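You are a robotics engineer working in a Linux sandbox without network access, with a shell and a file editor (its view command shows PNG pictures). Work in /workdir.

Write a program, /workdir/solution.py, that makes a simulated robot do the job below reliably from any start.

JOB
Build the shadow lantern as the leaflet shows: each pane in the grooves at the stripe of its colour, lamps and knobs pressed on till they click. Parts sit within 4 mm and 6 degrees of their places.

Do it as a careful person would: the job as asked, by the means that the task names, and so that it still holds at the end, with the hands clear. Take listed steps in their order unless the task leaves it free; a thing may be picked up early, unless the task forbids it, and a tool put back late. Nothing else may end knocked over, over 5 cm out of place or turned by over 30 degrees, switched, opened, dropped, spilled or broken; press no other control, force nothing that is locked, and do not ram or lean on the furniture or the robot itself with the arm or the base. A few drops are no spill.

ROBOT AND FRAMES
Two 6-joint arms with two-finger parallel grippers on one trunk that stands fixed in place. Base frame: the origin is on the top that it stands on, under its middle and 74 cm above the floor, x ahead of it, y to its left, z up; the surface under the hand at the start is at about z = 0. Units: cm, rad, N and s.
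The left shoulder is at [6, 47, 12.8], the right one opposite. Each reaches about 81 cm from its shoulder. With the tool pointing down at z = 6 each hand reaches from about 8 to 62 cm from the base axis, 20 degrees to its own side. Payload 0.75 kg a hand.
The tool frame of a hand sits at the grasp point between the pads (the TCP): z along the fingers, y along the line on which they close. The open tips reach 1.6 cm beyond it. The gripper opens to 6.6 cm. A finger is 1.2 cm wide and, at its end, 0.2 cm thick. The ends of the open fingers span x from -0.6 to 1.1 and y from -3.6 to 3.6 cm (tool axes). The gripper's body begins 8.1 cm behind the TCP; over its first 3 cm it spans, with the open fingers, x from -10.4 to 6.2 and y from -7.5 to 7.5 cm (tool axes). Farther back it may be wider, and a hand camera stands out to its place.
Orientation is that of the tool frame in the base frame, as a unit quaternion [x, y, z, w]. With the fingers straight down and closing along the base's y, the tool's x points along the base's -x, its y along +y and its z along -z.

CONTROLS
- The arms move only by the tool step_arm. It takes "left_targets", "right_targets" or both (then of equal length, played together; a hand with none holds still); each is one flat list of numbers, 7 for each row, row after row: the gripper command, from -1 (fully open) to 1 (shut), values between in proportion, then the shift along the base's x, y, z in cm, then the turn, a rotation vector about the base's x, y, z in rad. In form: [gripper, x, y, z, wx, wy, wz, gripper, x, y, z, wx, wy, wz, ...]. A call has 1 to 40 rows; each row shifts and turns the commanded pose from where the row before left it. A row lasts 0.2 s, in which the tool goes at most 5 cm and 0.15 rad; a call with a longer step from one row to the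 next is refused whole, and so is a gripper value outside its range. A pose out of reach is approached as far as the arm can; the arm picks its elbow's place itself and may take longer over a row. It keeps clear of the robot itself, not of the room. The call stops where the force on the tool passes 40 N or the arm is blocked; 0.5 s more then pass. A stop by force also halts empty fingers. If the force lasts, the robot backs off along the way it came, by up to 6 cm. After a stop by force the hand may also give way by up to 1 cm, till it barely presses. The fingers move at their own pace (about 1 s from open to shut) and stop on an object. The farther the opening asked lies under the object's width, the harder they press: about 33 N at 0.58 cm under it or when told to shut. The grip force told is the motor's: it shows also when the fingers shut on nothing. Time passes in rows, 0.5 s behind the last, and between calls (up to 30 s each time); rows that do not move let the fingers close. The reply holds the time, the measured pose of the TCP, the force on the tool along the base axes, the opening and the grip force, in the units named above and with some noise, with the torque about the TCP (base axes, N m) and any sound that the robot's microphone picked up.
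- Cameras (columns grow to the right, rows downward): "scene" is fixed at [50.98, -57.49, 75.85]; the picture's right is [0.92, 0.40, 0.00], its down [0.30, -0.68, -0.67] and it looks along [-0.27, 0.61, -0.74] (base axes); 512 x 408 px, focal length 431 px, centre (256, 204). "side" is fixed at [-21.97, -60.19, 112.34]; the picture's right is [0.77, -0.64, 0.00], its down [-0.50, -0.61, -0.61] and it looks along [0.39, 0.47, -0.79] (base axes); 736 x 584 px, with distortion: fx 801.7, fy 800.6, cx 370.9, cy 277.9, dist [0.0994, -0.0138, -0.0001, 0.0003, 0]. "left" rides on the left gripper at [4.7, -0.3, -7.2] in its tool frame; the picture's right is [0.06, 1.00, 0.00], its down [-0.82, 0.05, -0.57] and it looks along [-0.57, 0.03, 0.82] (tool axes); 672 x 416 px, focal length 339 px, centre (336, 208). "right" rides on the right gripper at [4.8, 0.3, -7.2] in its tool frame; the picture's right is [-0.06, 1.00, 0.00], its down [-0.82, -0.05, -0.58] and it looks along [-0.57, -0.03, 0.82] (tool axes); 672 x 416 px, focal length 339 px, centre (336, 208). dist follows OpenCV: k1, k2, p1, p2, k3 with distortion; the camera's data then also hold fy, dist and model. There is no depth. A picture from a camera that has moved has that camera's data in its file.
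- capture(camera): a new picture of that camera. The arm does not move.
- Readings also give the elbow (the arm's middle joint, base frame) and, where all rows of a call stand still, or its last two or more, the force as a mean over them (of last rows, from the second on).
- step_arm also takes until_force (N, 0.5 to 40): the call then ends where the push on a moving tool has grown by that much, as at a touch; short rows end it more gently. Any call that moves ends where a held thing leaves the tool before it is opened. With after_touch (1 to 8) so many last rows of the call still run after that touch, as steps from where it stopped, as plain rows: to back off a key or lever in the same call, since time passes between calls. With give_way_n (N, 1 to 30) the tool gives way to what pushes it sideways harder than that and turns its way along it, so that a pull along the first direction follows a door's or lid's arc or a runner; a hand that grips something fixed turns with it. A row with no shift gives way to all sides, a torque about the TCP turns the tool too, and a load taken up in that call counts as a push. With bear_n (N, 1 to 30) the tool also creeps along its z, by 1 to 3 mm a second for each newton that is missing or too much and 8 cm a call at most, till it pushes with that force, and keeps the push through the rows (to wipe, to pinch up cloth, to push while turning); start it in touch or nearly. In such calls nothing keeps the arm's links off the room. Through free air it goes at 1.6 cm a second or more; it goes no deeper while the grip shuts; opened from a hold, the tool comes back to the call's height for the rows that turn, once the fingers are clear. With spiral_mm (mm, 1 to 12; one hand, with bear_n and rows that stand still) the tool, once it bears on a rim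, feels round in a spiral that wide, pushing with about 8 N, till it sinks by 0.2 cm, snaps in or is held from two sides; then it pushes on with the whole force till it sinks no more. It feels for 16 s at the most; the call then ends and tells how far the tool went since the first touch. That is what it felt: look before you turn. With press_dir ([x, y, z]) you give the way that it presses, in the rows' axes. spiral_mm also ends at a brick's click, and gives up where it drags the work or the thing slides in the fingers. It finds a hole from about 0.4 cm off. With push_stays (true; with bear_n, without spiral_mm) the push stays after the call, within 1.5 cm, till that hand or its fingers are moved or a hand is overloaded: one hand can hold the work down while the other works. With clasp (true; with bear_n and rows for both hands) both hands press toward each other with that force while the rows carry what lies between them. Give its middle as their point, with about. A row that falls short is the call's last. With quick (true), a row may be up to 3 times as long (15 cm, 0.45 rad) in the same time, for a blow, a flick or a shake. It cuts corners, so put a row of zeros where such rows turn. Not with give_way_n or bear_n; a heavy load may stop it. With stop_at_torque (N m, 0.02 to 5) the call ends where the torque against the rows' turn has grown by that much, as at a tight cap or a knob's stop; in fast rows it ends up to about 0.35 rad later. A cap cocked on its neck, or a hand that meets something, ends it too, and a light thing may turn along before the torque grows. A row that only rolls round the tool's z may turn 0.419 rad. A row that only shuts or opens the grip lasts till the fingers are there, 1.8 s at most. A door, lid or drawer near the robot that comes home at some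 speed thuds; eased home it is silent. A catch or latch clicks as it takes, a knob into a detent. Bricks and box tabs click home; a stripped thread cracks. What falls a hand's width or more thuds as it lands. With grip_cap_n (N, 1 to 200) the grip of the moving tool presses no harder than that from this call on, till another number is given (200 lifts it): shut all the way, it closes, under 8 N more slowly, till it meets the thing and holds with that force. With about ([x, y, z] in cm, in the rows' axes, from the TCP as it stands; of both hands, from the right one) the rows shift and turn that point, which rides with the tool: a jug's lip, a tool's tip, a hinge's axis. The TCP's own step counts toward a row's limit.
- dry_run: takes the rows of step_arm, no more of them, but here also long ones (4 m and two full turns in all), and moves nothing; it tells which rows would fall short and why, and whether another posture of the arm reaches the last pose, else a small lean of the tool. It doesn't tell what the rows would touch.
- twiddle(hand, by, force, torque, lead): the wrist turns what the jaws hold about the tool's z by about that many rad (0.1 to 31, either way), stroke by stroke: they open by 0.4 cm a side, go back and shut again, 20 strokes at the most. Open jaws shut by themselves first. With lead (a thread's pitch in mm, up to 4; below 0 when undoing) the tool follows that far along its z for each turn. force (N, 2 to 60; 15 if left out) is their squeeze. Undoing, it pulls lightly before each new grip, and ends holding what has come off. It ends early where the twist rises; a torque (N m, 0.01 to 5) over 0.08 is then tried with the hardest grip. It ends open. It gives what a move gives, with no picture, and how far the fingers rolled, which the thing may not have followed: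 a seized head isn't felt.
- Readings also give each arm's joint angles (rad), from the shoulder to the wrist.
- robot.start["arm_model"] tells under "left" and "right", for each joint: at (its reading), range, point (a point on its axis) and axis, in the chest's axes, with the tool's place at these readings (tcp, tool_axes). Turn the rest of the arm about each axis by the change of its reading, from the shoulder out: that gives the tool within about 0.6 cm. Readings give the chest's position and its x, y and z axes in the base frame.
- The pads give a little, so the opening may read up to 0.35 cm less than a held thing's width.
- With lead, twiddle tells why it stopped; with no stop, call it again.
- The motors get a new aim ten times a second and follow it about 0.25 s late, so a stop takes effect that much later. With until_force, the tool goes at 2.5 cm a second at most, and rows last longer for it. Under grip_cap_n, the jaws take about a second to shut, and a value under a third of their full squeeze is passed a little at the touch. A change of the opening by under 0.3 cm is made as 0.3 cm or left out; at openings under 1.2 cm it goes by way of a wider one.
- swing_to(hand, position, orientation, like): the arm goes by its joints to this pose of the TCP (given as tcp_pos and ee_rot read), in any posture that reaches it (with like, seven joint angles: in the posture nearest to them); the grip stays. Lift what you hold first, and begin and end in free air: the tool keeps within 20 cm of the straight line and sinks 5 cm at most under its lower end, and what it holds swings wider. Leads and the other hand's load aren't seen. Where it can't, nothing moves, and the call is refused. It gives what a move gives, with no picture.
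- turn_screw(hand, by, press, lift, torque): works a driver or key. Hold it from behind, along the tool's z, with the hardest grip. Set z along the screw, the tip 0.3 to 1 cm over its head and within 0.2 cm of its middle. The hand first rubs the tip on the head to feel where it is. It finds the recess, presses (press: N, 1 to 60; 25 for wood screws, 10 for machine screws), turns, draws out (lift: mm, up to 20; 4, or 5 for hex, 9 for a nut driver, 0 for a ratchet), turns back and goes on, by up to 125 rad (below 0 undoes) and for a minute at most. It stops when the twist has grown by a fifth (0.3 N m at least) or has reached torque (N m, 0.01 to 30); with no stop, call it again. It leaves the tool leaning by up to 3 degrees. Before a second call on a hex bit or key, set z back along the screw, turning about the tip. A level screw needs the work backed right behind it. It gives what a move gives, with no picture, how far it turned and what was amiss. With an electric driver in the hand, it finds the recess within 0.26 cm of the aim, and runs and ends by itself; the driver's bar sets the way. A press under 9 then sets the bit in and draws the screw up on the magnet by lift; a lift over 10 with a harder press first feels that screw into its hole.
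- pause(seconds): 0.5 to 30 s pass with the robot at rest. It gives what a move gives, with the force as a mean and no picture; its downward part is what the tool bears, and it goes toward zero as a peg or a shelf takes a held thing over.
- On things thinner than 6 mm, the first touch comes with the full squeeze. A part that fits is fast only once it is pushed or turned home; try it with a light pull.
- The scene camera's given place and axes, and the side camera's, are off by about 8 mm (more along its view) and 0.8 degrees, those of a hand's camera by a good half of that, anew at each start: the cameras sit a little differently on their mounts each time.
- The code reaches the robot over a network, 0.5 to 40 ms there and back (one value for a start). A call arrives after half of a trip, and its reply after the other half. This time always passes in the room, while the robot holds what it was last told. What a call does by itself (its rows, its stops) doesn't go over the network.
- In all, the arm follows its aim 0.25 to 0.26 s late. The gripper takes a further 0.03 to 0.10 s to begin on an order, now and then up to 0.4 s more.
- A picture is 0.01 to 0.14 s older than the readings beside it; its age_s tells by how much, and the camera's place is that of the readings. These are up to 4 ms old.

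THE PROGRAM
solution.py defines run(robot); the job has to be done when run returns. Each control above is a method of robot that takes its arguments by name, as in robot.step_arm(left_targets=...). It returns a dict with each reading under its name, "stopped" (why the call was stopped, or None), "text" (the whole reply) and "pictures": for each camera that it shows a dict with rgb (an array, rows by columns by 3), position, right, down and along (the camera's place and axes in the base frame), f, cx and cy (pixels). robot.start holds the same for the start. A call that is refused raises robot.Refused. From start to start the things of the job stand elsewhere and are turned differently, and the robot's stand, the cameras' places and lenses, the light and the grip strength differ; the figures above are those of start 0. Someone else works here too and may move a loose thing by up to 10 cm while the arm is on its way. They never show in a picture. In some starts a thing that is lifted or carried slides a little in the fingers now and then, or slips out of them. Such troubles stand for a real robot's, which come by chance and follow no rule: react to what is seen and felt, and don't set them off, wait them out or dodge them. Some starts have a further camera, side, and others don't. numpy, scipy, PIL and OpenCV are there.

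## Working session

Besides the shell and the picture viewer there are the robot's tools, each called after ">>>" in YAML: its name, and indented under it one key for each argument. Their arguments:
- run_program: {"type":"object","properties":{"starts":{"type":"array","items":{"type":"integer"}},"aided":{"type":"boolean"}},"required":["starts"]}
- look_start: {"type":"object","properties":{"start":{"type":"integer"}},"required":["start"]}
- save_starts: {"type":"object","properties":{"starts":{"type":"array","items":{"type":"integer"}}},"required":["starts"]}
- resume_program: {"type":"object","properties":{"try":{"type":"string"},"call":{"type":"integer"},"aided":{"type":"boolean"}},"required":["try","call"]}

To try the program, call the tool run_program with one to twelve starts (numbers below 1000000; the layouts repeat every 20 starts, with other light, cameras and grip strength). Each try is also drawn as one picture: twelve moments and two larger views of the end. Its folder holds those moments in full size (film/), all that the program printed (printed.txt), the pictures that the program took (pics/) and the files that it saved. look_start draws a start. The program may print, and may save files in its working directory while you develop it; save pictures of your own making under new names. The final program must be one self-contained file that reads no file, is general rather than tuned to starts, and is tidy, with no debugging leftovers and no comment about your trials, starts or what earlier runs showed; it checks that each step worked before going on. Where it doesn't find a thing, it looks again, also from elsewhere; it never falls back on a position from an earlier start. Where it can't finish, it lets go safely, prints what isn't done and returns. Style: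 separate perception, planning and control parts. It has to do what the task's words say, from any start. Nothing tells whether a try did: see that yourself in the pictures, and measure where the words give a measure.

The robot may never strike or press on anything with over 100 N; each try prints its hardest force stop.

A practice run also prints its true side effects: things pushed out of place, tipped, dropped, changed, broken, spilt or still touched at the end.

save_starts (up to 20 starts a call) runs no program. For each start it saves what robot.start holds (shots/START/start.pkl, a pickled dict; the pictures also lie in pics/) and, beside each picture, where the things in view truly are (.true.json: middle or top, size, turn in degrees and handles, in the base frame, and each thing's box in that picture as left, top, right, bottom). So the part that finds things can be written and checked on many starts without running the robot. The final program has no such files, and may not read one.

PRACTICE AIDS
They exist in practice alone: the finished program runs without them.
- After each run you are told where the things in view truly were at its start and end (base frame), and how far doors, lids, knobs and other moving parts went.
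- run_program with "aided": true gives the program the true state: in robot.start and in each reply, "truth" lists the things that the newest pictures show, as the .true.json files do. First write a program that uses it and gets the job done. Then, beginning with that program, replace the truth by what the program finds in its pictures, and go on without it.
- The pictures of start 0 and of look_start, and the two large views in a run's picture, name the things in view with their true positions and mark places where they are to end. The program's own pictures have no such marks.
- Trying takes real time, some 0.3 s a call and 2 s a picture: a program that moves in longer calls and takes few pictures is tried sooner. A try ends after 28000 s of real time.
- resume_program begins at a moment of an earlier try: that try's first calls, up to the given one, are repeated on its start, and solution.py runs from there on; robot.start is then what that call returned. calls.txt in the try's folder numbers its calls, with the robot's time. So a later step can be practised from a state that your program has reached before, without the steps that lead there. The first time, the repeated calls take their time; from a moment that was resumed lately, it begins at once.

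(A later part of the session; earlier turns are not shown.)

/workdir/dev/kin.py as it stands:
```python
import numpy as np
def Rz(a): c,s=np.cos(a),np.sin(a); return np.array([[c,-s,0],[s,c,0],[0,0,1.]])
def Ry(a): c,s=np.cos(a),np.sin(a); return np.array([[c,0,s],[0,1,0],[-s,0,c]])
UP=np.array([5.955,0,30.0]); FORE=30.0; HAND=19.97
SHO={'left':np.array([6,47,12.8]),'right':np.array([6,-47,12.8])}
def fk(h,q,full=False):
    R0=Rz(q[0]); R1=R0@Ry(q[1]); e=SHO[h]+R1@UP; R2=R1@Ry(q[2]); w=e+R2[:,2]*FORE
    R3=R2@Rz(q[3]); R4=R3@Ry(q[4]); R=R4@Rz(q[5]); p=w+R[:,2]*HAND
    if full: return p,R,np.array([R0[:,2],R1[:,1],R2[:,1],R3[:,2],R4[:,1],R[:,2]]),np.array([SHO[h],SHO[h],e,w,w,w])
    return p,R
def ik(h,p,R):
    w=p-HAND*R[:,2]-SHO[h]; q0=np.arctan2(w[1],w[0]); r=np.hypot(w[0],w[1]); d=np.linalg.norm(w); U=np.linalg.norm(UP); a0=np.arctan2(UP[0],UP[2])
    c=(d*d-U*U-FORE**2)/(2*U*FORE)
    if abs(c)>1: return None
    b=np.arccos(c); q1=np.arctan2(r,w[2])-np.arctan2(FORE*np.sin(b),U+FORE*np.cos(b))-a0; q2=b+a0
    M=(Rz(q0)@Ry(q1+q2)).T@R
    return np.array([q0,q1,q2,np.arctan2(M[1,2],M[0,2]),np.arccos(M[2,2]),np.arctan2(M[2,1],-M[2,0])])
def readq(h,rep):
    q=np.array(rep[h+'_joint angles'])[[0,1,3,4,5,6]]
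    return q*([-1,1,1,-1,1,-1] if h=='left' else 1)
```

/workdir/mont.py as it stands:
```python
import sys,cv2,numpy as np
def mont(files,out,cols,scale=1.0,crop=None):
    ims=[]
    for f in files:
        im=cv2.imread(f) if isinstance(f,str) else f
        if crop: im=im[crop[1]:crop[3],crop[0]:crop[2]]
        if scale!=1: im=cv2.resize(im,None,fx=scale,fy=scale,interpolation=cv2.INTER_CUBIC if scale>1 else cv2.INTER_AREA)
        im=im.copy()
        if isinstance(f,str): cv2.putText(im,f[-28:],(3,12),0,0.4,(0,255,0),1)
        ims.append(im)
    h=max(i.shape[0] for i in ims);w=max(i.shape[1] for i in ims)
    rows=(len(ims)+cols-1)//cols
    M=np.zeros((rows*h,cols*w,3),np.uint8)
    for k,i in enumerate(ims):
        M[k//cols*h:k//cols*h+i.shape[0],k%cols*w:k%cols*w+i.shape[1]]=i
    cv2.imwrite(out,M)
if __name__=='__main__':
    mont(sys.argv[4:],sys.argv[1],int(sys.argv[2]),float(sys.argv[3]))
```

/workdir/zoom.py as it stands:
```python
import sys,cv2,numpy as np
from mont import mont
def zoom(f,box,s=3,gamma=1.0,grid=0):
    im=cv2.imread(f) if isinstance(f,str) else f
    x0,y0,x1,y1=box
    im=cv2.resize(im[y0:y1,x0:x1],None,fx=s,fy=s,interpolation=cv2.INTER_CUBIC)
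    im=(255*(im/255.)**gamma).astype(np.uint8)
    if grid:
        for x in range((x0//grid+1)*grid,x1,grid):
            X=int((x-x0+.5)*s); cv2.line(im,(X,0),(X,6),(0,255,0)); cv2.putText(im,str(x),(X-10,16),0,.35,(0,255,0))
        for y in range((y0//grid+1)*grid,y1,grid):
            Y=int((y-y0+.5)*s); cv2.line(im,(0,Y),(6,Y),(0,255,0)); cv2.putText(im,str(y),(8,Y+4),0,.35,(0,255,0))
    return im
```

>>> run_program:
  starts: [2,7,11]
  aided: true

```text
start 2: the program ran to its end; ended at 128 s after 158 calls; force stops 0; side effects: none; picture: runs/006_start2/film.png
truly, at the start (base frame, cm): lantern base middle [25.2, -3.9, 1.9], turned -95.0 degrees; bamboo spindle middle [37.0, -34.5, 7.2], turned -90.0 degrees; picture drum middle [28.0, -34.5, 3.9], turned -90.0 degrees; vane wheel middle [19.0, -33.5, 1.7], turned -90.0 degrees; lantern post middle [39.5, 25.0, 8.2], turned -90.0 degrees; lantern post middle [39.5, 20.0, 8.2], turned -90.0 degrees; lantern post middle [39.5, 15.0, 8.2], turned -90.0 degrees; lantern post middle [39.5, 10.0, 8.2], turned -90.0 degrees; red lantern pane middle [24.9, -23.0, 6.1], turned -90.0 degrees; yellow lantern pane middle [29.9, -23.0, 6.1], turned -90.0 degrees; red lantern pane middle [34.9, -23.0, 6.1], turned -90.0 degrees; yellow lantern pane middle [39.9, -23.0, 6.1], turned -90.0 degrees; lantern top frame middle [24.5, 12.8, 1.6], turned -90.0 degrees; little lamp middle [18.0, -19.0, 1.8], turned -90.0 degrees; little lamp middle [18.0, -23.5, 1.8], turned -90.0 degrees; gold knob middle [18.5, 26.0, 1.7], turned -90.0 degrees
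truly, at the end (base frame, cm): lantern base middle [25.2, -3.9, 1.9], turned -95.0 degrees; bamboo spindle middle [37.0, -34.5, 7.2], turned -90.0 degrees; picture drum middle [28.0, -34.5, 3.9], turned -90.0 degrees; vane wheel middle [19.0, -33.5, 1.7], turned -90.0 degrees; lantern post middle [39.5, 25.0, 8.2], turned -90.0 degrees; lantern post middle [39.5, 20.0, 8.2], turned -90.0 degrees; lantern post middle [39.5, 15.0, 8.2], turned -90.0 degrees; lantern post middle [39.5, 10.0, 8.2], turned -90.0 degrees; red lantern pane middle [24.9, -23.0, 6.1], turned -90.0 degrees; yellow lantern pane middle [29.9, -23.0, 6.1], turned -90.0 degrees; red lantern pane middle [34.9, -23.0, 6.1], turned -90.0 degrees; yellow lantern pane middle [39.9, -23.0, 6.1], turned -90.0 degrees; lantern top frame middle [24.5, 12.8, 1.6], turned -90.0 degrees; little lamp middle [18.0, -19.0, 1.8], turned -90.0 degrees; little lamp middle [18.0, -23.5, 1.8], turned -90.0 degrees; gold knob middle [18.5, 26.0, 1.7], turned -90.0 degrees
19.74] err [-0.18 -0.06  0.09] [ 0.4   1.15 -0.47] F [-0.8, 6.8, -3.2] gap 6.61 stop None pics [] t 92.8
 left cmd [24.95  5.31 21.36] err [ 0.37 -0.27 -0.66] [1.26 1.21 0.38] F [2.7, -5.8, 1.0] gap 6.61 stop None pics [] t 94.1
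 left cmd [22.24  2.85 20.04] err [ 0.23  0.15 -0.04] [0.17 0.22 0.26] F [-2.4, 5.0, -2.0] gap 6.61 stop None pics [] t 95.9
 left cmd [22.08  2.71 20.22] err [ 0.21 -0.13 -0.89] [ 1.12  0.95 -0.21] F [2.8, -5.8, 1.5] gap 6.61 stop None pics [] t 97.2
 left cmd [15.67  4.18 21.47] err [ 0.02 -0.2  -0.76] [ 0.86  0.71 -0.04] F [0.2, -3.2, 0.5] gap 6.61 stop None pics [] t 98.6
 left cmd [22.8  -0.36 17.29] err [ 0.2   0.12 -0.07] [0.22 0.23 0.23] F [-2.2, 6.6, -1.5] gap 6.61 stop None pics [] t 99.9
 left cmd [26.85  0.05 17.02] err [ 0.24 -0.1  -1.09] [1.45 1.46 0.65] F [4.0, -6.3, 0.7] gap 6.61 stop None pics [] t 101.3
 left cmd [27.49 14.49 16.69] err [ 0.25  0.13 -0.33] [0.48 1.71 0.11] F [3.3, -2.4, -0.1] gap 6.61 stop None pics [] t 102.8
 left cmd [25.63  2.24 19.75] err [-0.07  0.21  0.12] [0.04 0.87 0.09] F [-3.7, 5.9, -1.8] gap 6.61 stop None pics [] t 104.7
 left cmd [16.15 -2.33 25.42] err [ 0.07 -0.17 -0.8 ] [ 0.86 -0.19 -0.18] F [-1.6, 2.2, -2.6] gap 6.61 stop None pics [] t 107.2
 left cmd [24.16  4.15 21.61] err [ 0.35 -0.29 -1.02] [0.85 0.8  0.61] F [3.6, -5.4, 1.7] gap 6.61 stop None pics [] t 109.4
 left cmd [22.62 14.88 17.6 ] err [ 0.07 -0.1  -0.06] [ 0.8   1.2  -0.28] F [2.0, -2.8, -0.2] gap 6.61 stop None pics [] t 111.5
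 left cmd [14.51  1.4  18.49] err [-0.03  0.33  0.07] [ 0.24 -0.33 -0.51] F [0.0, 4.4, -1.0] gap 6.61 stop None pics [] t 114.0
 left cmd [16.78  3.45 20.08] err [-0.05 -0.08 -0.44] [1.07 0.   0.26] F [0.8, -4.7, 1.4] gap 6.61 stop None pics [] t 115.2
 left cmd [31.78  5.88 19.31] err [0.01 0.31 0.13] [0.29 1.39 0.42] F [-3.4, 2.5, -2.0] gap 6.61 stop None pics [] t 117.7
 left cmd [14.22  3.06 21.52] err [-0.07  0.17  0.16] [ 0.18 -0.11 -0.43] F [-1.1, 3.1, -1.0] gap 6.61 stop None pics [] t 120.7
 left cmd [17.53  1.86 19.93] err [-0.13  0.07  0.05] [ 0.12  0.49 -0.4 ] F [-0.8, 5.9, -1.8] gap 6.61 stop None pics [] t 122.4
 left cmd [21.84  6.51 20.11] err [ 0.25 -0.04 -0.55] [0.6  0.31 0.08] F [3.2, -4.4, 0.9] gap 6.61 stop None pics [] t 123.8
 left cmd [25.2  6.1 19.2] err [-0.07 -0.01  0.25] [-0.03  1.07  0.01] F [-1.4, 1.4, 0.7] gap 6.61 stop None pics [] t 125.4
 left cmd [20. 38. 28.] err [ 0.29 -0.03  0.5 ] [-0.34 -0.23 -0.34] F [0.8, -0.5, -0.1] gap 6.61 stop None pics [] t 128.2

start 7: the program ran to its end; ended at 126 s after 158 calls; force stops 0; side effects: none; picture: runs/006_start7/film.png
truly, at the start (base frame, cm): lantern base middle [25.9, -4.1, 1.9], turned -85.0 degrees; bamboo spindle middle [37.0, -34.5, 7.2], turned -90.0 degrees; picture drum middle [28.0, -34.5, 3.9], turned -90.0 degrees; vane wheel middle [19.0, -33.5, 1.7], turned -90.0 degrees; lantern post middle [39.5, 25.0, 8.2], turned -90.0 degrees; lantern post middle [39.5, 20.0, 8.2], turned -90.0 degrees; lantern post middle [39.5, 15.0, 8.2], turned -90.0 degrees; lantern post middle [39.5, 10.0, 8.2], turned -90.0 degrees; red lantern pane middle [24.9, -23.0, 6.1], turned -90.0 degrees; yellow lantern pane middle [29.9, -23.0, 6.1], turned -90.0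 degrees; red lantern pane middle [34.9, -23.0, 6.1], turned -90.0 degrees; yellow lantern pane middle [39.9, -23.0, 6.1], turned -90.0 degrees; lantern top frame middle [24.5, 12.8, 1.6], turned -90.0 degrees; little lamp middle [18.0, -19.0, 1.8], turned -90.0 degrees; little lamp middle [18.0, -23.5, 1.8], turned -90.0 degrees; gold knob middle [18.5, 26.0, 1.7], turned -90.0 degrees
truly, at the end (base frame, cm): lantern base middle [25.9, -4.1, 1.9], turned -85.0 degrees; bamboo spindle middle [37.0, -34.5, 7.2], turned -90.0 degrees; picture drum middle [28.0, -34.5, 3.9], turned -90.0 degrees; vane wheel middle [19.0, -33.5, 1.7], turned -90.0 degrees; lantern post middle [39.5, 25.0, 8.2], turned -90.0 degrees; lantern post middle [39.5, 20.0, 8.2], turned -90.0 degrees; lantern post middle [39.5, 15.0, 8.2], turned -90.0 degrees; lantern post middle [39.5, 10.0, 8.2], turned -90.0 degrees; red lantern pane middle [24.9, -23.0, 6.1], turned -90.0 degrees; yellow lantern pane middle [29.9, -23.0, 6.1], turned -90.0 degrees; red lantern pane middle [34.9, -23.0, 6.1], turned -90.0 degrees; yellow lantern pane middle [39.9, -23.0, 6.1], turned -90.0 degrees; lantern top frame middle [24.5, 12.8, 1.6], turned -90.0 degrees; little lamp middle [18.0, -19.0, 1.8], turned -90.0 degrees; little lamp middle [18.0, -23.5, 1.8], turned -90.0 degrees; gold knob middle [18.5, 26.0, 1.7], turned -90.0 degrees
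8
 left cmd [21.88 -0.4  19.74] err [-0.16  0.06 -0.02] [-0.01  1.2  -0.43] F [-2.1, 5.9, -2.3] gap 6.6 stop None pics [] t 92.1
 left cmd [25.65  5.11 21.36] err [ 0.28 -0.17 -0.8 ] [0.85 1.26 0.38] F [2.1, -5.1, 0.8] gap 6.6 stop None pics [] t 93.4
 left cmd [22.94  2.65 20.04] err [ 0.21  0.08 -0.03] [-0.04  0.32  0.18] F [-3.7, 6.2, -2.3] gap 6.6 stop None pics [] t 95.2
 left cmd [22.78  2.51 20.22] err [ 0.18 -0.15 -0.83] [0.77 1.   0.05] F [2.1, -5.2, 0.8] gap 6.6 stop None pics [] t 96.5
 left cmd [16.37  3.98 21.47] err [ 0.03 -0.31 -0.63] [ 0.44  0.69 -0.03] F [0.7, -4.2, 0.0] gap 6.6 stop None pics [] t 97.8
 left cmd [23.5  -0.56 17.29] err [ 0.16  0.06 -0.1 ] [-0.06  0.39  0.51] F [-2.2, 7.6, -2.6] gap 6.6 stop None pics [] t 99.2
 left cmd [27.55 -0.15 17.02] err [ 0.23 -0.03 -1.19] [1.56 1.22 0.56] F [3.8, -7.0, 1.0] gap 6.6 stop None pics [] t 100.5
 left cmd [28.19 14.29 16.69] err [ 0.2   0.01 -0.34] [0.58 1.67 0.28] F [3.5, -2.7, 0.2] gap 6.6 stop None pics [] t 102.0
 left cmd [26.33  2.04 19.75] err [0.2  0.01 0.02] [-0.31  0.54  0.03] F [-3.2, 4.9, -2.6] gap 6.6 stop None pics [] t 103.9
 left cmd [24.86  3.95 21.61] err [ 0.2 -0.2 -0.8] [0.95 0.82 0.12] F [3.7, -5.6, 1.5] gap 6.6 stop None pics [] t 105.2
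 left cmd [23.32 14.68 17.6 ] err [ 0.05 -0.03 -0.03] [ 0.72  1.19 -0.7 ] F [1.8, -3.4, 1.1] gap 6.6 stop None pics [] t 107.3
 left cmd [15.21  1.2  18.49] err [ 0.06  0.2  -0.08] [-0.04 -0.37 -0.18] F [-0.9, 4.2, -1.1] gap 6.6 stop None pics [] t 109.9
 left cmd [17.48  3.25 20.08] err [ 0.15 -0.19 -0.61] [0.6  0.03 0.22] F [0.3, -5.5, 1.8] gap 6.6 stop None pics [] t 111.0
 left cmd [32.48  5.68 19.31] err [ 0.1   0.16 -0.03] [0.18 1.45 0.17] F [-3.5, 3.5, -2.5] gap 6.6 stop None pics [] t 113.5
 left cmd [14.92  2.86 21.52] err [0.08 0.13 0.02] [-0.13 -0.26 -0.11] F [-0.9, 2.9, -2.0] gap 6.6 stop None pics [] t 116.5
 left cmd [18.23  1.66 19.93] err [-0.04  0.13 -0.04] [-0.    0.54 -0.31] F [-0.2, 4.0, -2.4] gap 6.6 stop None pics [] t 118.2
 left cmd [22.54  6.31 20.11] err [ 0.24 -0.1  -0.54] [0.75 0.66 0.28] F [1.8, -4.6, 1.0] gap 6.6 stop None pics [] t 119.5
 left cmd [21.07  3.96 23.56] err [ 0.12 -0.09  0.04] [ 0.08  1.26 -0.14] F [-1.0, 4.9, -2.3] gap 6.6 stop None pics [] t 121.7
 left cmd [25.9  5.9 19.2] err [ 0.27 -0.12 -0.57] [1.22 0.95 0.12] F [2.4, -4.9, 1.3] gap 6.6 stop None pics [] t 123.0
 left cmd [20. 38. 28.] err [ 0.19 -0.41  0.5 ] [-0.69 -0.8  -0.34] F [1.4, -0.5, 1.7] gap 6.6 stop None pics [] t 125.8

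start 11: the program ran to its end; ended at 128 s after 158 calls; force stops 0; side effects: none; picture: runs/006_start11/film.png
truly, at the start (base frame, cm): lantern base middle [22.1, -0.6, 1.9], turned -98.0 degrees; bamboo spindle middle [36.3, -30.2, 7.2], turned -92.0 degrees; picture drum middle [27.3, -30.0, 3.9], turned -92.0 degrees; vane wheel middle [18.3, -28.7, 1.7], turned -92.0 degrees; lantern post middle [39.4, 29.5, 8.2], turned -92.0 degrees; lantern post middle [39.1, 24.5, 8.2], turned -92.0 degrees; lantern post middle [38.9, 19.5, 8.2], turned -92.0 degrees; lantern post middle [38.7, 14.5, 8.2], turned -92.0 degrees; red lantern pane middle [24.5, -18.4, 6.1], turned -92.0 degrees; yellow lantern pane middle [29.5, -18.5, 6.1], turned -92.0 degrees; red lantern pane middle [34.5, -18.6, 6.1], turned -92.0 degrees; yellow lantern pane middle [39.5, -18.8, 6.1], turned -92.0 degrees; lantern top frame middle [23.8, 17.9, 1.6], turned -92.0 degrees; little lamp middle [17.7, -14.2, 1.8], turned -92.0 degrees; little lamp middle [17.6, -18.7, 1.8], turned -92.0 degrees; gold knob middle [18.4, 31.4, 1.7], turned -92.0 degrees
truly, at the end (base frame, cm): lantern base middle [22.1, -0.6, 1.9], turned -98.0 degrees; bamboo spindle middle [36.3, -30.2, 7.2], turned -92.0 degrees; picture drum middle [27.3, -30.0, 3.9], turned -92.0 degrees; vane wheel middle [18.3, -28.7, 1.7], turned -92.0 degrees; lantern post middle [39.4, 29.5, 8.2], turned -92.0 degrees; lantern post middle [39.1, 24.5, 8.2], turned -92.0 degrees; lantern post middle [38.9, 19.5, 8.2], turned -92.0 degrees; lantern post middle [38.7, 14.5, 8.2], turned -92.0 degrees; red lantern pane middle [24.5, -18.4, 6.1], turned -92.0 degrees; yellow lantern pane middle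 [29.5, -18.5, 6.1], turned -92.0 degrees; red lantern pane middle [34.5, -18.6, 6.1], turned -92.0 degrees; yellow lantern pane middle [39.5, -18.8, 6.1], turned -92.0 degrees; lantern top frame middle [23.8, 17.9, 1.6], turned -92.0 degrees; little lamp middle [17.7, -14.2, 1.8], turned -92.0 degrees; little lamp middle [17.6, -18.7, 1.8], turned -92.0 degrees; gold knob middle [18.4, 31.4, 1.7], turned -92.0 degrees
 [19.14  6.15 20.04] err [ 0.02  0.17 -0.21] [0.08 0.02 0.26] F [-2.0, 4.5, -2.5] gap 6.6 stop None pics [] t 93.5
 left cmd [18.98  6.01 20.22] err [ 0.12 -0.09 -0.76] [0.96 0.56 0.19] F [1.5, -5.2, 0.7] gap 6.6 stop None pics [] t 94.9
 left cmd [12.57  7.48 21.47] err [-0.03  0.21 -0.67] [ 0.77  0.51 -0.31] F [0.0, 2.3, -2.5] gap 6.6 stop None pics [] t 96.2
 left cmd [19.7   2.94 17.29] err [-0.18  0.32 -0.18] [-0.04  0.26  0.14] F [-1.5, 5.5, -1.7] gap 6.6 stop None pics [] t 97.5
 left cmd [23.75  3.35 17.02] err [ 0.2  -0.07 -1.07] [1.34 0.77 0.25] F [2.4, -5.6, 0.8] gap 6.6 stop None pics [] t 98.8
 left cmd [24.39 17.79 16.69] err [-0.37 -0.06 -0.37] [0.52 1.22 0.12] F [2.4, -2.6, 1.1] gap 6.6 stop None pics [] t 100.4
 left cmd [22.53  5.54 19.75] err [-0.11  0.13  0.03] [0.07 0.45 0.24] F [-2.0, 4.6, -1.6] gap 6.6 stop None pics [] t 102.1
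 left cmd [21.52  0.64 16.81] err [-0.09  0.22 -0.16] [ 0.03  0.31 -0.13] F [-2.4, 6.3, -1.8] gap 6.6 stop None pics [] t 103.6
 left cmd [13.05  0.97 25.42] err [ 0.37 -0.23 -1.37] [ 1.9  -0.04 -0.01] F [0.3, -1.7, -2.2] gap 6.6 stop None pics [] t 105.3
 left cmd [21.06  7.45 21.61] err [ 0.27 -0.17 -0.6 ] [0.82 0.16 0.43] F [2.8, -3.3, 0.7] gap 6.6 stop None pics [] t 107.5
 left cmd [19.52 18.18 17.6 ] err [ 0.03  0.01 -0.06] [ 0.87  0.94 -0.3 ] F [1.2, -3.0, 0.9] gap 6.6 stop None pics [] t 109.6
 left cmd [27.51  5.81 23.42] err [-0.01  0.3  -0.39] [0.12 0.83 0.11] F [-3.1, 5.5, -2.1] gap 6.6 stop None pics [] t 111.1
 left cmd [11.41  4.7  18.49] err [ 0.13 -0.04 -0.01] [-0.17 -0.46 -0.19] F [0.6, -1.1, 0.8] gap 6.6 stop None pics [] t 114.0
 left cmd [13.68  6.75 20.08] err [-0.04 -0.12 -0.55] [ 0.67 -0.11  0.24] F [0.0, -5.3, 0.2] gap 6.6 stop None pics [] t 115.2
 left cmd [28.68  9.18 19.31] err [-0.22  0.11 -0.04] [ 0.12  1.08 -0.01] F [-1.8, 2.7, -0.7] gap 6.6 stop None pics [] t 117.7
 left cmd [18.66  2.18 27.41] err [0.15 0.02 0.07] [ 0.34 -0.23 -0.39] F [-1.0, 5.9, -2.8] gap 6.6 stop None pics [] t 120.6
 left cmd [11.12  6.36 21.52] err [ 0.24 -0.22 -0.45] [ 1.24  0.07 -0.18] F [-0.1, -5.6, 1.5] gap 6.6 stop None pics [] t 121.9
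 left cmd [14.43  5.16 19.93] err [-0.12  0.15 -0.14] [ 0.15  0.33 -0.28] F [0.3, 4.9, -1.9] gap 6.6 stop None pics [] t 123.7
 left cmd [22.1  9.4 19.2] err [ 0.11  0.04 -0.21] [0.97 1.   0.03] F [1.8, -3.5, 1.2] gap 6.6 stop None pics [] t 125.0
 left cmd [20. 38. 28.] err [ 0.14 -0.05  0.17] [ 0.23  0.23 -0.34] F [0.1, -0.7, -2.3] gap 6.6 stop None pics [] t 127.7
```

```bash
cd /workdir; ls runs
```

```text
002_start16
003_start0
004_start16
005_start4
006_start11
006_start2
006_start7
```

```bash
cd /workdir; cat > dev/a1.py <<'E'
import sys; sys.path[:0]=['dev','.']
from kin import *; import pickle
from scipy.spatial.transform import Rotation as Rot
np.set_printoptions(linewidth=200,suppress=True,precision=2)
L=pickle.load(open('runs/006_start2/log.pkl','rb'))
prev=None;E=[]
for t,r,c in L:
    if not t.startswith('go'): continue
    h='right'
    p,R=np.array(r[h+'_tcp_pos']),Rot.from_quat(r[h+'_ee_rot']).as_matrix()
    q=readq(h,r); P,Q=fk(h,q); E.append(np.r_[P-p,np.degrees(Rot.from_matrix(Q@R.T).as_rotvec())])
    qi=ik(h,p,R); qc=ik(h,*c[h])
    if prev is not None and abs(qc-prev).max()>0 or t=='gowait':
        print(t[2:].ljust(5),'dqc',(1000*(qc-prev)).round(0).astype(int),'lag',(1000*(q-qc)).round(0).astype(int),'pos err',(p-c[h][0]), 'F',r[h+'_ft_force'])
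    prev=qc
print(np.mean(E,0),np.std(E,0))
E
python3 dev/a1.py
```

```text
      dqc [ 191 -637  863    3 -226  191] lag [ -6  15 -24  -1  12  -6] pos err [0.4  0.29 0.21] F [1.6, 4.1, 1.7]
      dqc [ 106  426 -456  -82  132 -671] lag [-11 -10   2  10   4  -6] pos err [ 0.18 -0.28  0.38] F [-2.1, -4.2, -2.9]
      dqc [ -395  -265   484   310  -252 -1032] lag [-14  12 -12  21  22  -3] pos err [ 0.07 -0.1  -0.  ] F [3.1, 3.5, 0.4]
      dqc [  -3  -57  127  116 -254    7] lag [-12  15 -15  17  37 -13] pos err [-0.01 -0.19 -0.05] F [2.9, 3.2, 0.4]
      dqc [ 270   76 -296 -272  386  771] lag [ -7 -10  -6  18  13  -9] pos err [-0.18 -0.19  0.63] F [-1.8, -2.5, -1.7]
      dqc [ 177   35  -14 -344  -54 -644] lag [-12   3 -29  26  32 -18] pos err [-0.06 -0.07  0.59] F [0.4, 2.0, 1.6]
      dqc [-418 -542  826  647 -729   -6] lag [-26   6 -15  28  35 -36] pos err [ 0.18 -0.12  0.27] F [2.1, 1.3, 1.3]
      dqc [ 179  187 -423 -253  393  596] lag [-14 -12   8  20   3 -18] pos err [-0.04 -0.31  0.2 ] F [-1.3, -2.6, -2.5]
      dqc [  -3  323 -401  115  355  486] lag [ -1 -20  13  -1   0  -5] pos err [-0.12 -0.38  0.34] F [-2.3, -3.6, -1.5]
      dqc [  68 -224  340  -50 -294   26] lag [-4 -3 -1  5  8 -1] pos err [ 0.01 -0.16  0.11] F [2.1, 2.1, 0.7]
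      dqc [ 366  164 -282 -383  184  690] lag [  5 -21  18  -6  -6  -2] pos err [-0.05 -0.41  0.28] F [-0.9, -2.9, -2.3]
      dqc [ -538    78  -142   364   174 -1602] lag [-10  -1 -10  20  18  -2] pos err [-0.07 -0.12  0.44] F [-1.9, -2.8, -1.5]
      dqc [ 286  123  -70 -299  -44  203] lag [-11  -7  -3  24  17 -20] pos err [-0.1  -0.33  0.32] F [-2.0, -4.2, -1.4]
      dqc [-168  -84   51  269   43  405] lag [ -4  18 -19  10  13  -6] pos err [ 0.06  0.27 -0.14] F [2.2, 4.0, 0.2]
      dqc [-158 -355  478   58 -278 -662] lag [ -4   6 -12  16  25  -2] pos err [-0.21 -0.    0.18] F [1.9, 3.0, 1.8]
      dqc [ 218  363 -325  -46   87 1040] lag [  1 -13   4   4   4   5] pos err [-0.17 -0.15  0.39] F [-2.1, -3.5, -0.8]
      dqc [ 262   34  -62 -280    8  562] lag [  9 -16  12  -4   0   6] pos err [-0.37 -0.26  0.35] F [-0.4, -2.2, -0.5]
      dqc [-100 -686  857  -62 -621 -987] lag [-18  -9 -14  37  21 -42] pos err [ 0.01 -0.14  0.51] F [0.5, 2.2, 0.8]
      dqc [  -79   863 -1124   159   848   300] lag [  2 -13  10   3  -3  -9] pos err [-0.2  -0.16  0.27] F [-1.7, -5.2, -2.7]
      dqc [ 281 -701  846 -148 -542  461] lag [  3   3 -12   6   7  -2] pos err [-0.22  0.2   0.26] F [-0.2, 2.3, 1.5]
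      dqc [ -579   -44    37   322    18 -1620] lag [-13  -5 -13  22  36 -14] pos err [-0.23 -0.31  0.55] F [-2.1, -2.8, -2.5]
      dqc [  64  238 -211  -37   -9   91] lag [-15  -6  -1  29  23 -24] pos err [-0.26 -0.34  0.28] F [-0.9, -3.0, -1.7]
small dqc [-5  4 -4  1  1 -5] lag [ -8  -3  -9  26  27 -17] pos err [-0.31 -0.15  0.41] F [-1.7, -2.4, -1.5]
small dqc [-5  4 -4  1  1 -5] lag [ -6  -4  -7  25  26 -14] pos err [-0.43 -0.13  0.36] F [-2.5, -2.7, -1.5]
small dqc [-5  4 -4  1  1 -5] lag [ -7  -3  -8  24  27 -16] pos err [-0.33 -0.17  0.36] F [-1.6, -2.0, -1.0]
small dqc [-5  4 -4  1  1 -5] lag [-10  -3  -9  23  30 -18] pos err [-0.23 -0.24  0.41] F [-2.4, -2.5, -1.0]
small dqc [-5  4 -4  1  1 -5] lag [ -7  -5 -11  21  30 -15] pos err [-0.3  -0.21  0.42] F [-1.8, -2.2, -0.9]
small dqc [-5  4 -4  1  1 -5] lag [-10  -2 -14  22  31 -17] pos err [-0.22 -0.16  0.45] F [-2.0, -2.4, -2.0]
small dqc [ 5 -4  4 -1 -1  5] lag [-14   2 -19  23  32 -22] pos err [-0.01 -0.15  0.46] F [-1.0, -1.6, 0.1]
small dqc [ 5 -4  4 -1 -1  5] lag [-17   5 -23  25  33 -27] pos err [ 0.16 -0.14  0.46] F [1.2, 0.9, -0.8]
small dqc [ 5 -4  4 -1 -1  5] lag [-17   9 -26  26  34 -26] pos err [ 0.18 -0.07  0.45] F [2.3, 2.1, 0.8]
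small dqc [ 5 -4  4 -1 -1  5] lag [-17  13 -21  27  35 -24] pos err [ 0.05 -0.1   0.15] F [2.4, 2.7, 0.3]
small dqc [ 5 -4  4 -1 -1  5] lag [-18  16 -23  28  36 -26] pos err [ 0.11 -0.09  0.08] F [2.4, 4.0, 2.0]
small dqc [ 5 -4  4 -1 -1  5] lag [-15  15 -22  27  37 -24] pos err [ 0.01 -0.02  0.12] F [2.6, 3.2, 1.3]
small dqc [ 5 -4  4 -1 -1  5] lag [-16  16 -26  29  38 -25] pos err [0.07 0.01 0.15] F [1.7, 2.7, -0.7]
small dqc [ 5 -3  4 -1 -1  5] lag [-16  15 -23  28  37 -25] pos err [ 0.07 -0.03  0.11] F [2.4, 2.9, 0.6]
small dqc [ 5 -3  4 -1 -1  5] lag [-17  13 -24  29  38 -26] pos err [ 0.04 -0.07  0.19] F [1.6, 2.3, 0.8]
small dqc [ 5 -3  4 -1 -1  5] lag [-17  15 -24  29  38 -25] pos err [ 0.08 -0.05  0.18] F [1.7, 3.2, 0.9]
small dqc [ 3  5 -6 -1  0  3] lag [-17   9 -18  28  38 -25] pos err [-0.03 -0.19  0.2 ] F [1.3, 1.0, 0.1]
small dqc [ 3  5 -6 -1  0  3] lag [-17   4 -12  29  38 -25] pos err [-0.13 -0.33  0.19] F [-0.5, -0.2, 0.0]
small dqc [ 3  6 -6 -1  0  3] lag [-18  -2  -7  30  35 -28] pos err [-0.15 -0.48  0.25] F [-0.8, -1.0, -1.6]
small dqc [ 3  6 -6 -1  0  3] lag [-20  -5  -6  29  35 -29] pos err [-0.15 -0.49  0.37] F [-1.1, -2.5, -0.7]
small dqc [ 3  6 -6 -1  0  3] lag [-19  -8  -5  30  34 -28] pos err [-0.14 -0.54  0.38] F [-0.9, -3.2, -0.8]
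small dqc [ 3  6 -6 -1  1  3] lag [-17  -8  -5  29  34 -26] pos err [-0.16 -0.47  0.4 ] F [-1.8, -2.5, 0.3]
small dqc [-3 -6  6  1 -1 -3] lag [-14  -1 -14  28  34 -23] pos err [-0.15 -0.26  0.41] F [-0.6, -2.2, -0.3]
small dqc [-3 -6  6  1  0 -3] lag [-11   5 -20  27  35 -20] pos err [-0.15 -0.06  0.41] F [1.2, 1.7, 1.0]
small dqc [-3 -6  6  1  0 -3] lag [-10  10 -19  26  35 -19] pos err [-0.18 -0.03  0.18] F [1.7, 1.6, 1.4]
small dqc [-3 -6  6  1  0 -3] lag [-12  11 -19  25  36 -20] pos err [-0.12 -0.07  0.12] F [2.5, 3.3, 1.1]
small dqc [-3 -5  6  1  0 -3] lag [-13   9 -16  24  34 -23] pos err [-0.08 -0.18  0.08] F [1.8, 3.9, 0.9]
small dqc [-3 -5  6  1  0 -3] lag [-10  10 -15  24  32 -20] pos err [-0.14 -0.1   0.07] F [2.1, 2.8, 1.2]
small dqc [-3 -5  6  1  0 -4] lag [-11  10 -18  23  33 -19] pos err [-0.08 -0.09  0.17] F [2.1, 1.8, 1.2]
small dqc [-3 -5  6  1  0 -4] lag [-13  12 -20  24  33 -22] pos err [-0.02 -0.06  0.19] F [1.9, 2.9, 1.5]
small dqc [-3 -5  6  1  0 -4] lag [-13  10 -16  25  33 -21] pos err [-0.11 -0.12  0.07] F [1.6, 3.3, 1.4]
small dqc [-3 -5  6  1  0 -4] lag [-13  10 -17  24  33 -23] pos err [-0.06 -0.13  0.1 ] F [2.1, 3.0, 0.7]
small dqc [ 0 -1 -6  0  7  1] lag [-13  11 -11  24  26 -23] pos err [-0.07 -0.13 -0.08] F [1.7, 2.2, 0.4]
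small dqc [ 0 -1 -6  0  7  1] lag [-13  10  -6  25  24 -24] pos err [-0.12 -0.19 -0.27] F [0.4, 1.9, -1.7]
small dqc [ 0 -1 -6  0  7  1] lag [-13   8   0  25  24 -24] pos err [-0.2  -0.29 -0.37] F [0.5, 0.9, -2.3]
small dqc [ 0 -1 -6  0  7  1] lag [-13   9  -2  25  26 -25] pos err [-0.18 -0.27 -0.31] F [0.6, -0.1, -3.0]
small dqc [ 0 -1 -6  0  7  1] lag [-13  10  -3  26  26 -25] pos err [-0.17 -0.23 -0.3 ] F [-0.1, 0.3, -1.3]
small dqc [ 0 -1 -6  0  7  1] lag [-13  11  -7  26  26 -24] pos err [-0.15 -0.22 -0.2 ] F [-0.3, 0.1, -2.6]
small dqc [ 0  1  6  0 -7 -1] lag [-13  10 -14  26  33 -23] pos err [-0.15 -0.21  0.02] F [2.0, 2.1, 0.6]
small dqc [ 0  1  6  0 -7 -1] lag [-13   9 -20  25  39 -23] pos err [-0.13 -0.18  0.24] F [0.7, 1.4, 0.9]
small dqc [ 0  1  6  0 -7 -1] lag [-13   6 -24  25  39 -22] pos err [-0.08 -0.08  0.43] F [1.2, 1.9, 1.4]
small dqc [ 0  1  6  0 -7 -1] lag [-13   5 -23  25  38 -21] pos err [-0.05 -0.08  0.47] F [0.9, 3.0, 2.2]
small dqc [ 0  1  6  0 -7 -1] lag [-13   4 -21  24  38 -20] pos err [-0.09 -0.16  0.41] F [0.1, 1.3, 1.0]
small dqc [ 0  1  6  0 -7 -1] lag [-13   3 -22  24  37 -22] pos err [-0.07 -0.1   0.49] F [1.6, 1.3, 2.0]
small dqc [ 0  1  6  0 -7 -1] lag [-13   2 -24  24  39 -21] pos err [-0.06 -0.11  0.59] F [-0.1, 0.9, 0.7]
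small dqc [ 0  1  6  0 -7 -1] lag [-13   1 -24  23  39 -21] pos err [-0.06 -0.1   0.68] F [0.6, 1.8, 1.5]
small dqc [ 0  1  6  0 -7 -1] lag [-13   0 -23  24  39 -22] pos err [-0.07 -0.11  0.66] F [0.6, 0.2, 1.8]
small dqc [ 0  1  5  0 -7 -1] lag [-13  -1 -21  24  38 -21] pos err [-0.08 -0.16  0.64] F [0.7, 1.3, 1.2]
wait  dqc [0 0 0 0 0 0] lag [-13  -1 -18  24  36 -21] pos err [-0.08 -0.17  0.55] F [0.7, 0.1, 0.4]
wait  dqc [0 0 0 0 0 0] lag [-13  -1 -18  24  36 -23] pos err [-0.09 -0.18  0.53] F [0.5, 0.8, 0.9]
wait  dqc [0 0 0 0 0 0] lag [-13  -1 -18  24  36 -23] pos err [-0.09 -0.19  0.51] F [0.2, 1.3, 1.1]
wait  dqc [0 0 0 0 0 0] lag [-13  -1 -16  24  36 -23] pos err [-0.1  -0.19  0.51] F [0.6, 1.0, 1.6]
wait  dqc [0 0 0 0 0 0] lag [-13  -1 -16  24  34 -23] pos err [-0.1 -0.2  0.5] F [0.6, -0.1, 0.9]
      dqc [-428 -514   84 -110  670 1002] lag [ 10  -4 -14   9  12   3] pos err [-0.27  0.22  0.48] F [0.3, 0.6, -3.0]
[-0.01 -0.01 -0.   -0.04  0.02  0.06] [0.02 0.02 0.02 0.06 0.07 0.06]
```

```bash
cd /workdir; cat >> dev/kin.py <<'E'
def jac(h,q):
    p,R,A,O=fk(h,q,True); return np.r_[np.cross(A,p-O).T,A.T]
def grav(h,q):
    """columns: joint torques for unit masses at elbow, wrist, tcp, and the tool x offset"""
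    p,R,A,O=fk(h,q,True); g=np.array([0,0,-1.])
    def tau(x,n): t=(np.cross(x-O,g)*A).sum(1); t[n:]=0; return t
    return np.array([tau(O[2],2),tau(O[3],3),tau(p,6),tau(O[3]+10*R[:,0],6)-tau(O[3],6)]).T/100
E
cat > dev/a2.py <<'E'
import sys; sys.path[:0]=['dev','.']
from kin import *; import pickle
from scipy.spatial.transform import Rotation as Rot
np.set_printoptions(linewidth=200,suppress=True,precision=1)
for run in ('006_start2','006_start7','006_start11'):
  L=pickle.load(open(f'runs/{run}/log.pkl','rb'))
  for h in('right','left'):
    prev=None;D=[]
    for t,r,c in L:
        if t!='go' : 
            if t.startswith('go'): prev=c[h]
            continue
        p,R=np.array(r[h+'_tcp_pos']),Rot.from_quat(r[h+'_ee_rot']).as_matrix()
        qc=ik(h,*c[h]); q=readq(h,r)
        if prev is not None and np.linalg.norm(prev[0]-c[h][0])>0:
            tw=np.r_[c[h][0]-prev[0],Rot.from_matrix(c[h][1]@prev[1].T).as_rotvec()]
            v=np.linalg.solve(jac(h,qc),tw)
            D.append((qc,q-qc,v,r['clock']))
        prev=c[h]
    if run=='006_start2':
        for qc,e,v,t in D: print(h,int(t),(1000*e).round().astype(int),''.join('+' if x>.03 else '-' if x<-.03 else '.' for x in v),np.degrees(qc).round())
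E
python3 dev/a2.py
```

```text
right 3 [ -6  15 -24  -1  12  -6] +-+..+ [66. -1. 89.  0. 93. 66.]
right 5 [-11 -10   2  10   4  -6] ++--+- [ 72.  23.  63.  -4. 101.  28.]
right 7 [-14  12 -12  21  22  -3] --+++- [ 50.   8.  91.  13.  86. -32.]
right 8 [-12  15 -15  17  37 -13] .-++-. [ 49.   5.  98.  20.  72. -31.]
right 9 [ -7 -10  -6  18  13  -9] ++--++ [65.  9. 81.  4. 94. 13.]
right 12 [-12   3 -29  26  32 -18] +-+--- [ 75.  11.  80. -15.  91. -24.]
right 14 [-26   6 -15  28  35 -36] --++-- [ 51. -20. 128.  22.  49. -24.]
right 15 [-14 -12   8  20   3 -18] ++--++ [ 61.  -9. 104.   7.  71.  10.]
right 17 [ -1 -20  13  -1   0  -5] .+-+++ [61.  9. 81. 14. 92. 38.]
right 18 [-4 -3 -1  5  8 -1] +-+--+ [ 65.  -4. 100.  11.  75.  39.]
right 19 [  5 -21  18  -6  -6  -2] ++--++ [ 86.   6.  84. -11.  85.  79.]
right 22 [-10  -1 -10  20  18  -2] -+-++- [ 55.  10.  76.  10.  95. -13.]
right 23 [-11  -7  -3  24  17 -20] ++--++ [72. 17. 72. -7. 93. -1.]
right 25 [ -4  18 -19  10  13  -6] --++.+ [62. 12. 75.  8. 95. 22.]
right 26 [ -4   6 -12  16  25  -2] --++-- [ 53.  -8. 102.  12.  79. -16.]
right 28 [  1 -13   4   4   4   5] ++-+++ [66. 13. 83.  9. 84. 43.]
right 30 [  9 -16  12  -4   0   6] ++--++ [81. 15. 80. -7. 85. 76.]
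right 32 [-18  -9 -14  37  21 -42] --++-- [ 75. -24. 129. -11.  49.  19.]
right 34 [  2 -13  10   3  -3  -9] -+-+++ [70. 25. 64. -2. 98. 36.]
right 36 [  3   3 -12   6   7  -2] +-+--+ [ 86. -15. 113. -10.  67.  63.]
right 38 [-13  -5 -13  22  36 -14] -+-++- [ 53. -18. 115.   8.  68. -30.]
right 39 [-15  -6  -1  29  23 -24] ++--.+ [ 57.  -4. 103.   6.  67. -25.]
right 84 [ 10  -4 -14   9  12   3] ----++ [ 33. -35. 111.   0. 104.  33.]
left 86 [  5 -12  10   5   5   9] -+-.-- [-66.  -1.  89.  -0.  93. -66.]
left 88 [-1 -4 14  1 -4  7] -+-++- [-81.  35.  51.  12.  93. -81.]
left 91 [  6   4  -5 -12  16  -7] ++--++ [-57.  23.  60. -11.  99.  25.]
left 92 [  4  10 -21 -17  22  12] -+-++- [-76.  30.  53.  10.  98.   3.]
left 94 [  8  36 -33  -7  27  -1] +-+--+ [-63.  16.  71.  -5.  88.  18.]
left 95 [ 7  0  1 -2  3  2] .+--+- [-66.  29.  55.  -9. 104. -17.]
left 97 [ 6 26 -9 -9 10 10] --++-- [-68.  16.  75.  -5.  80. -24.]
left 98 [  6  19  -4 -13   0   8] -..++. [-83.  14.  75.  13.  89. -25.]
left 99 [ 7  3 -2 -4  6  2] ++--++ [-71.  39.  41.   1. 108.  -7.]
left 101 [  6  38 -28 -11  22  -8] +-+--+ [-62.  33.  53. -10.  94.  13.]
left 102 [ 15  22 -14 -13  26   6] +-+--+ [-45.   2. 103. -25.  70.  46.]
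left 104 [  7  -4   3 -15   7   0] -+-.+- [-62.  35.  44. -11. 109.  -1.]
left 107 [-3 13  5  6 -2  3] -+-++- [-76.  32.  39.  -7. 106. -80.]
left 109 [  6  30 -11  -5   1  -5] +.+-++ [-61.  23.  62. -15.  97. -16.]
left 111 [  8  16 -19 -16  29  16] +-+--+ [-59. -14. 119.  -9.  50.  34.]
left 114 [ -2 -11  14   3  -1   9] -+--+- [-84.  14.  81.  12.  76. -64.]
left 115 [ -4  16 -10   4  14  -6] +-+--+ [-80.   9.  86.   9.  73. -46.]
left 117 [  9   4  -4 -15  21  -6] ++--++ [-49.  24.  66. -23.  89.  53.]
left 120 [-2 -6  1  1  7  7] -+-++- [-84.   8.  84.  11.  75. -64.]
left 122 [ 1 -2  1 -9  4  9] ++-+++ [-81.  16.  75.  13.  83. -29.]
left 123 [ 6 14 -2 -1  2  6] +-+-.+ [-63.   8.  87. -12.  75. -14.]
left 125 [  5   2 -13 -18  18   9] ..++-+ [-63.   9.  87.  -5.  70.  18.]
left 128 [ 11   9 -21  -3   7  16] +--++. [-33. -35. 111.   0. 104. -33.]
```

```bash
cd /workdir; python3 - <<'E'
from zoom import *
d='runs/005_start4/pics/'
mont([zoom(d+'038_right.png',(150,110,270,230),5,0.5,20),zoom(d+'038_right.png',(430,110,550,230),5,0.5,20),zoom(d+'035_right.png',(285,120,405,240),5,0.5,20)],'v/a.png',3)
E
```

```text
(no output)
```

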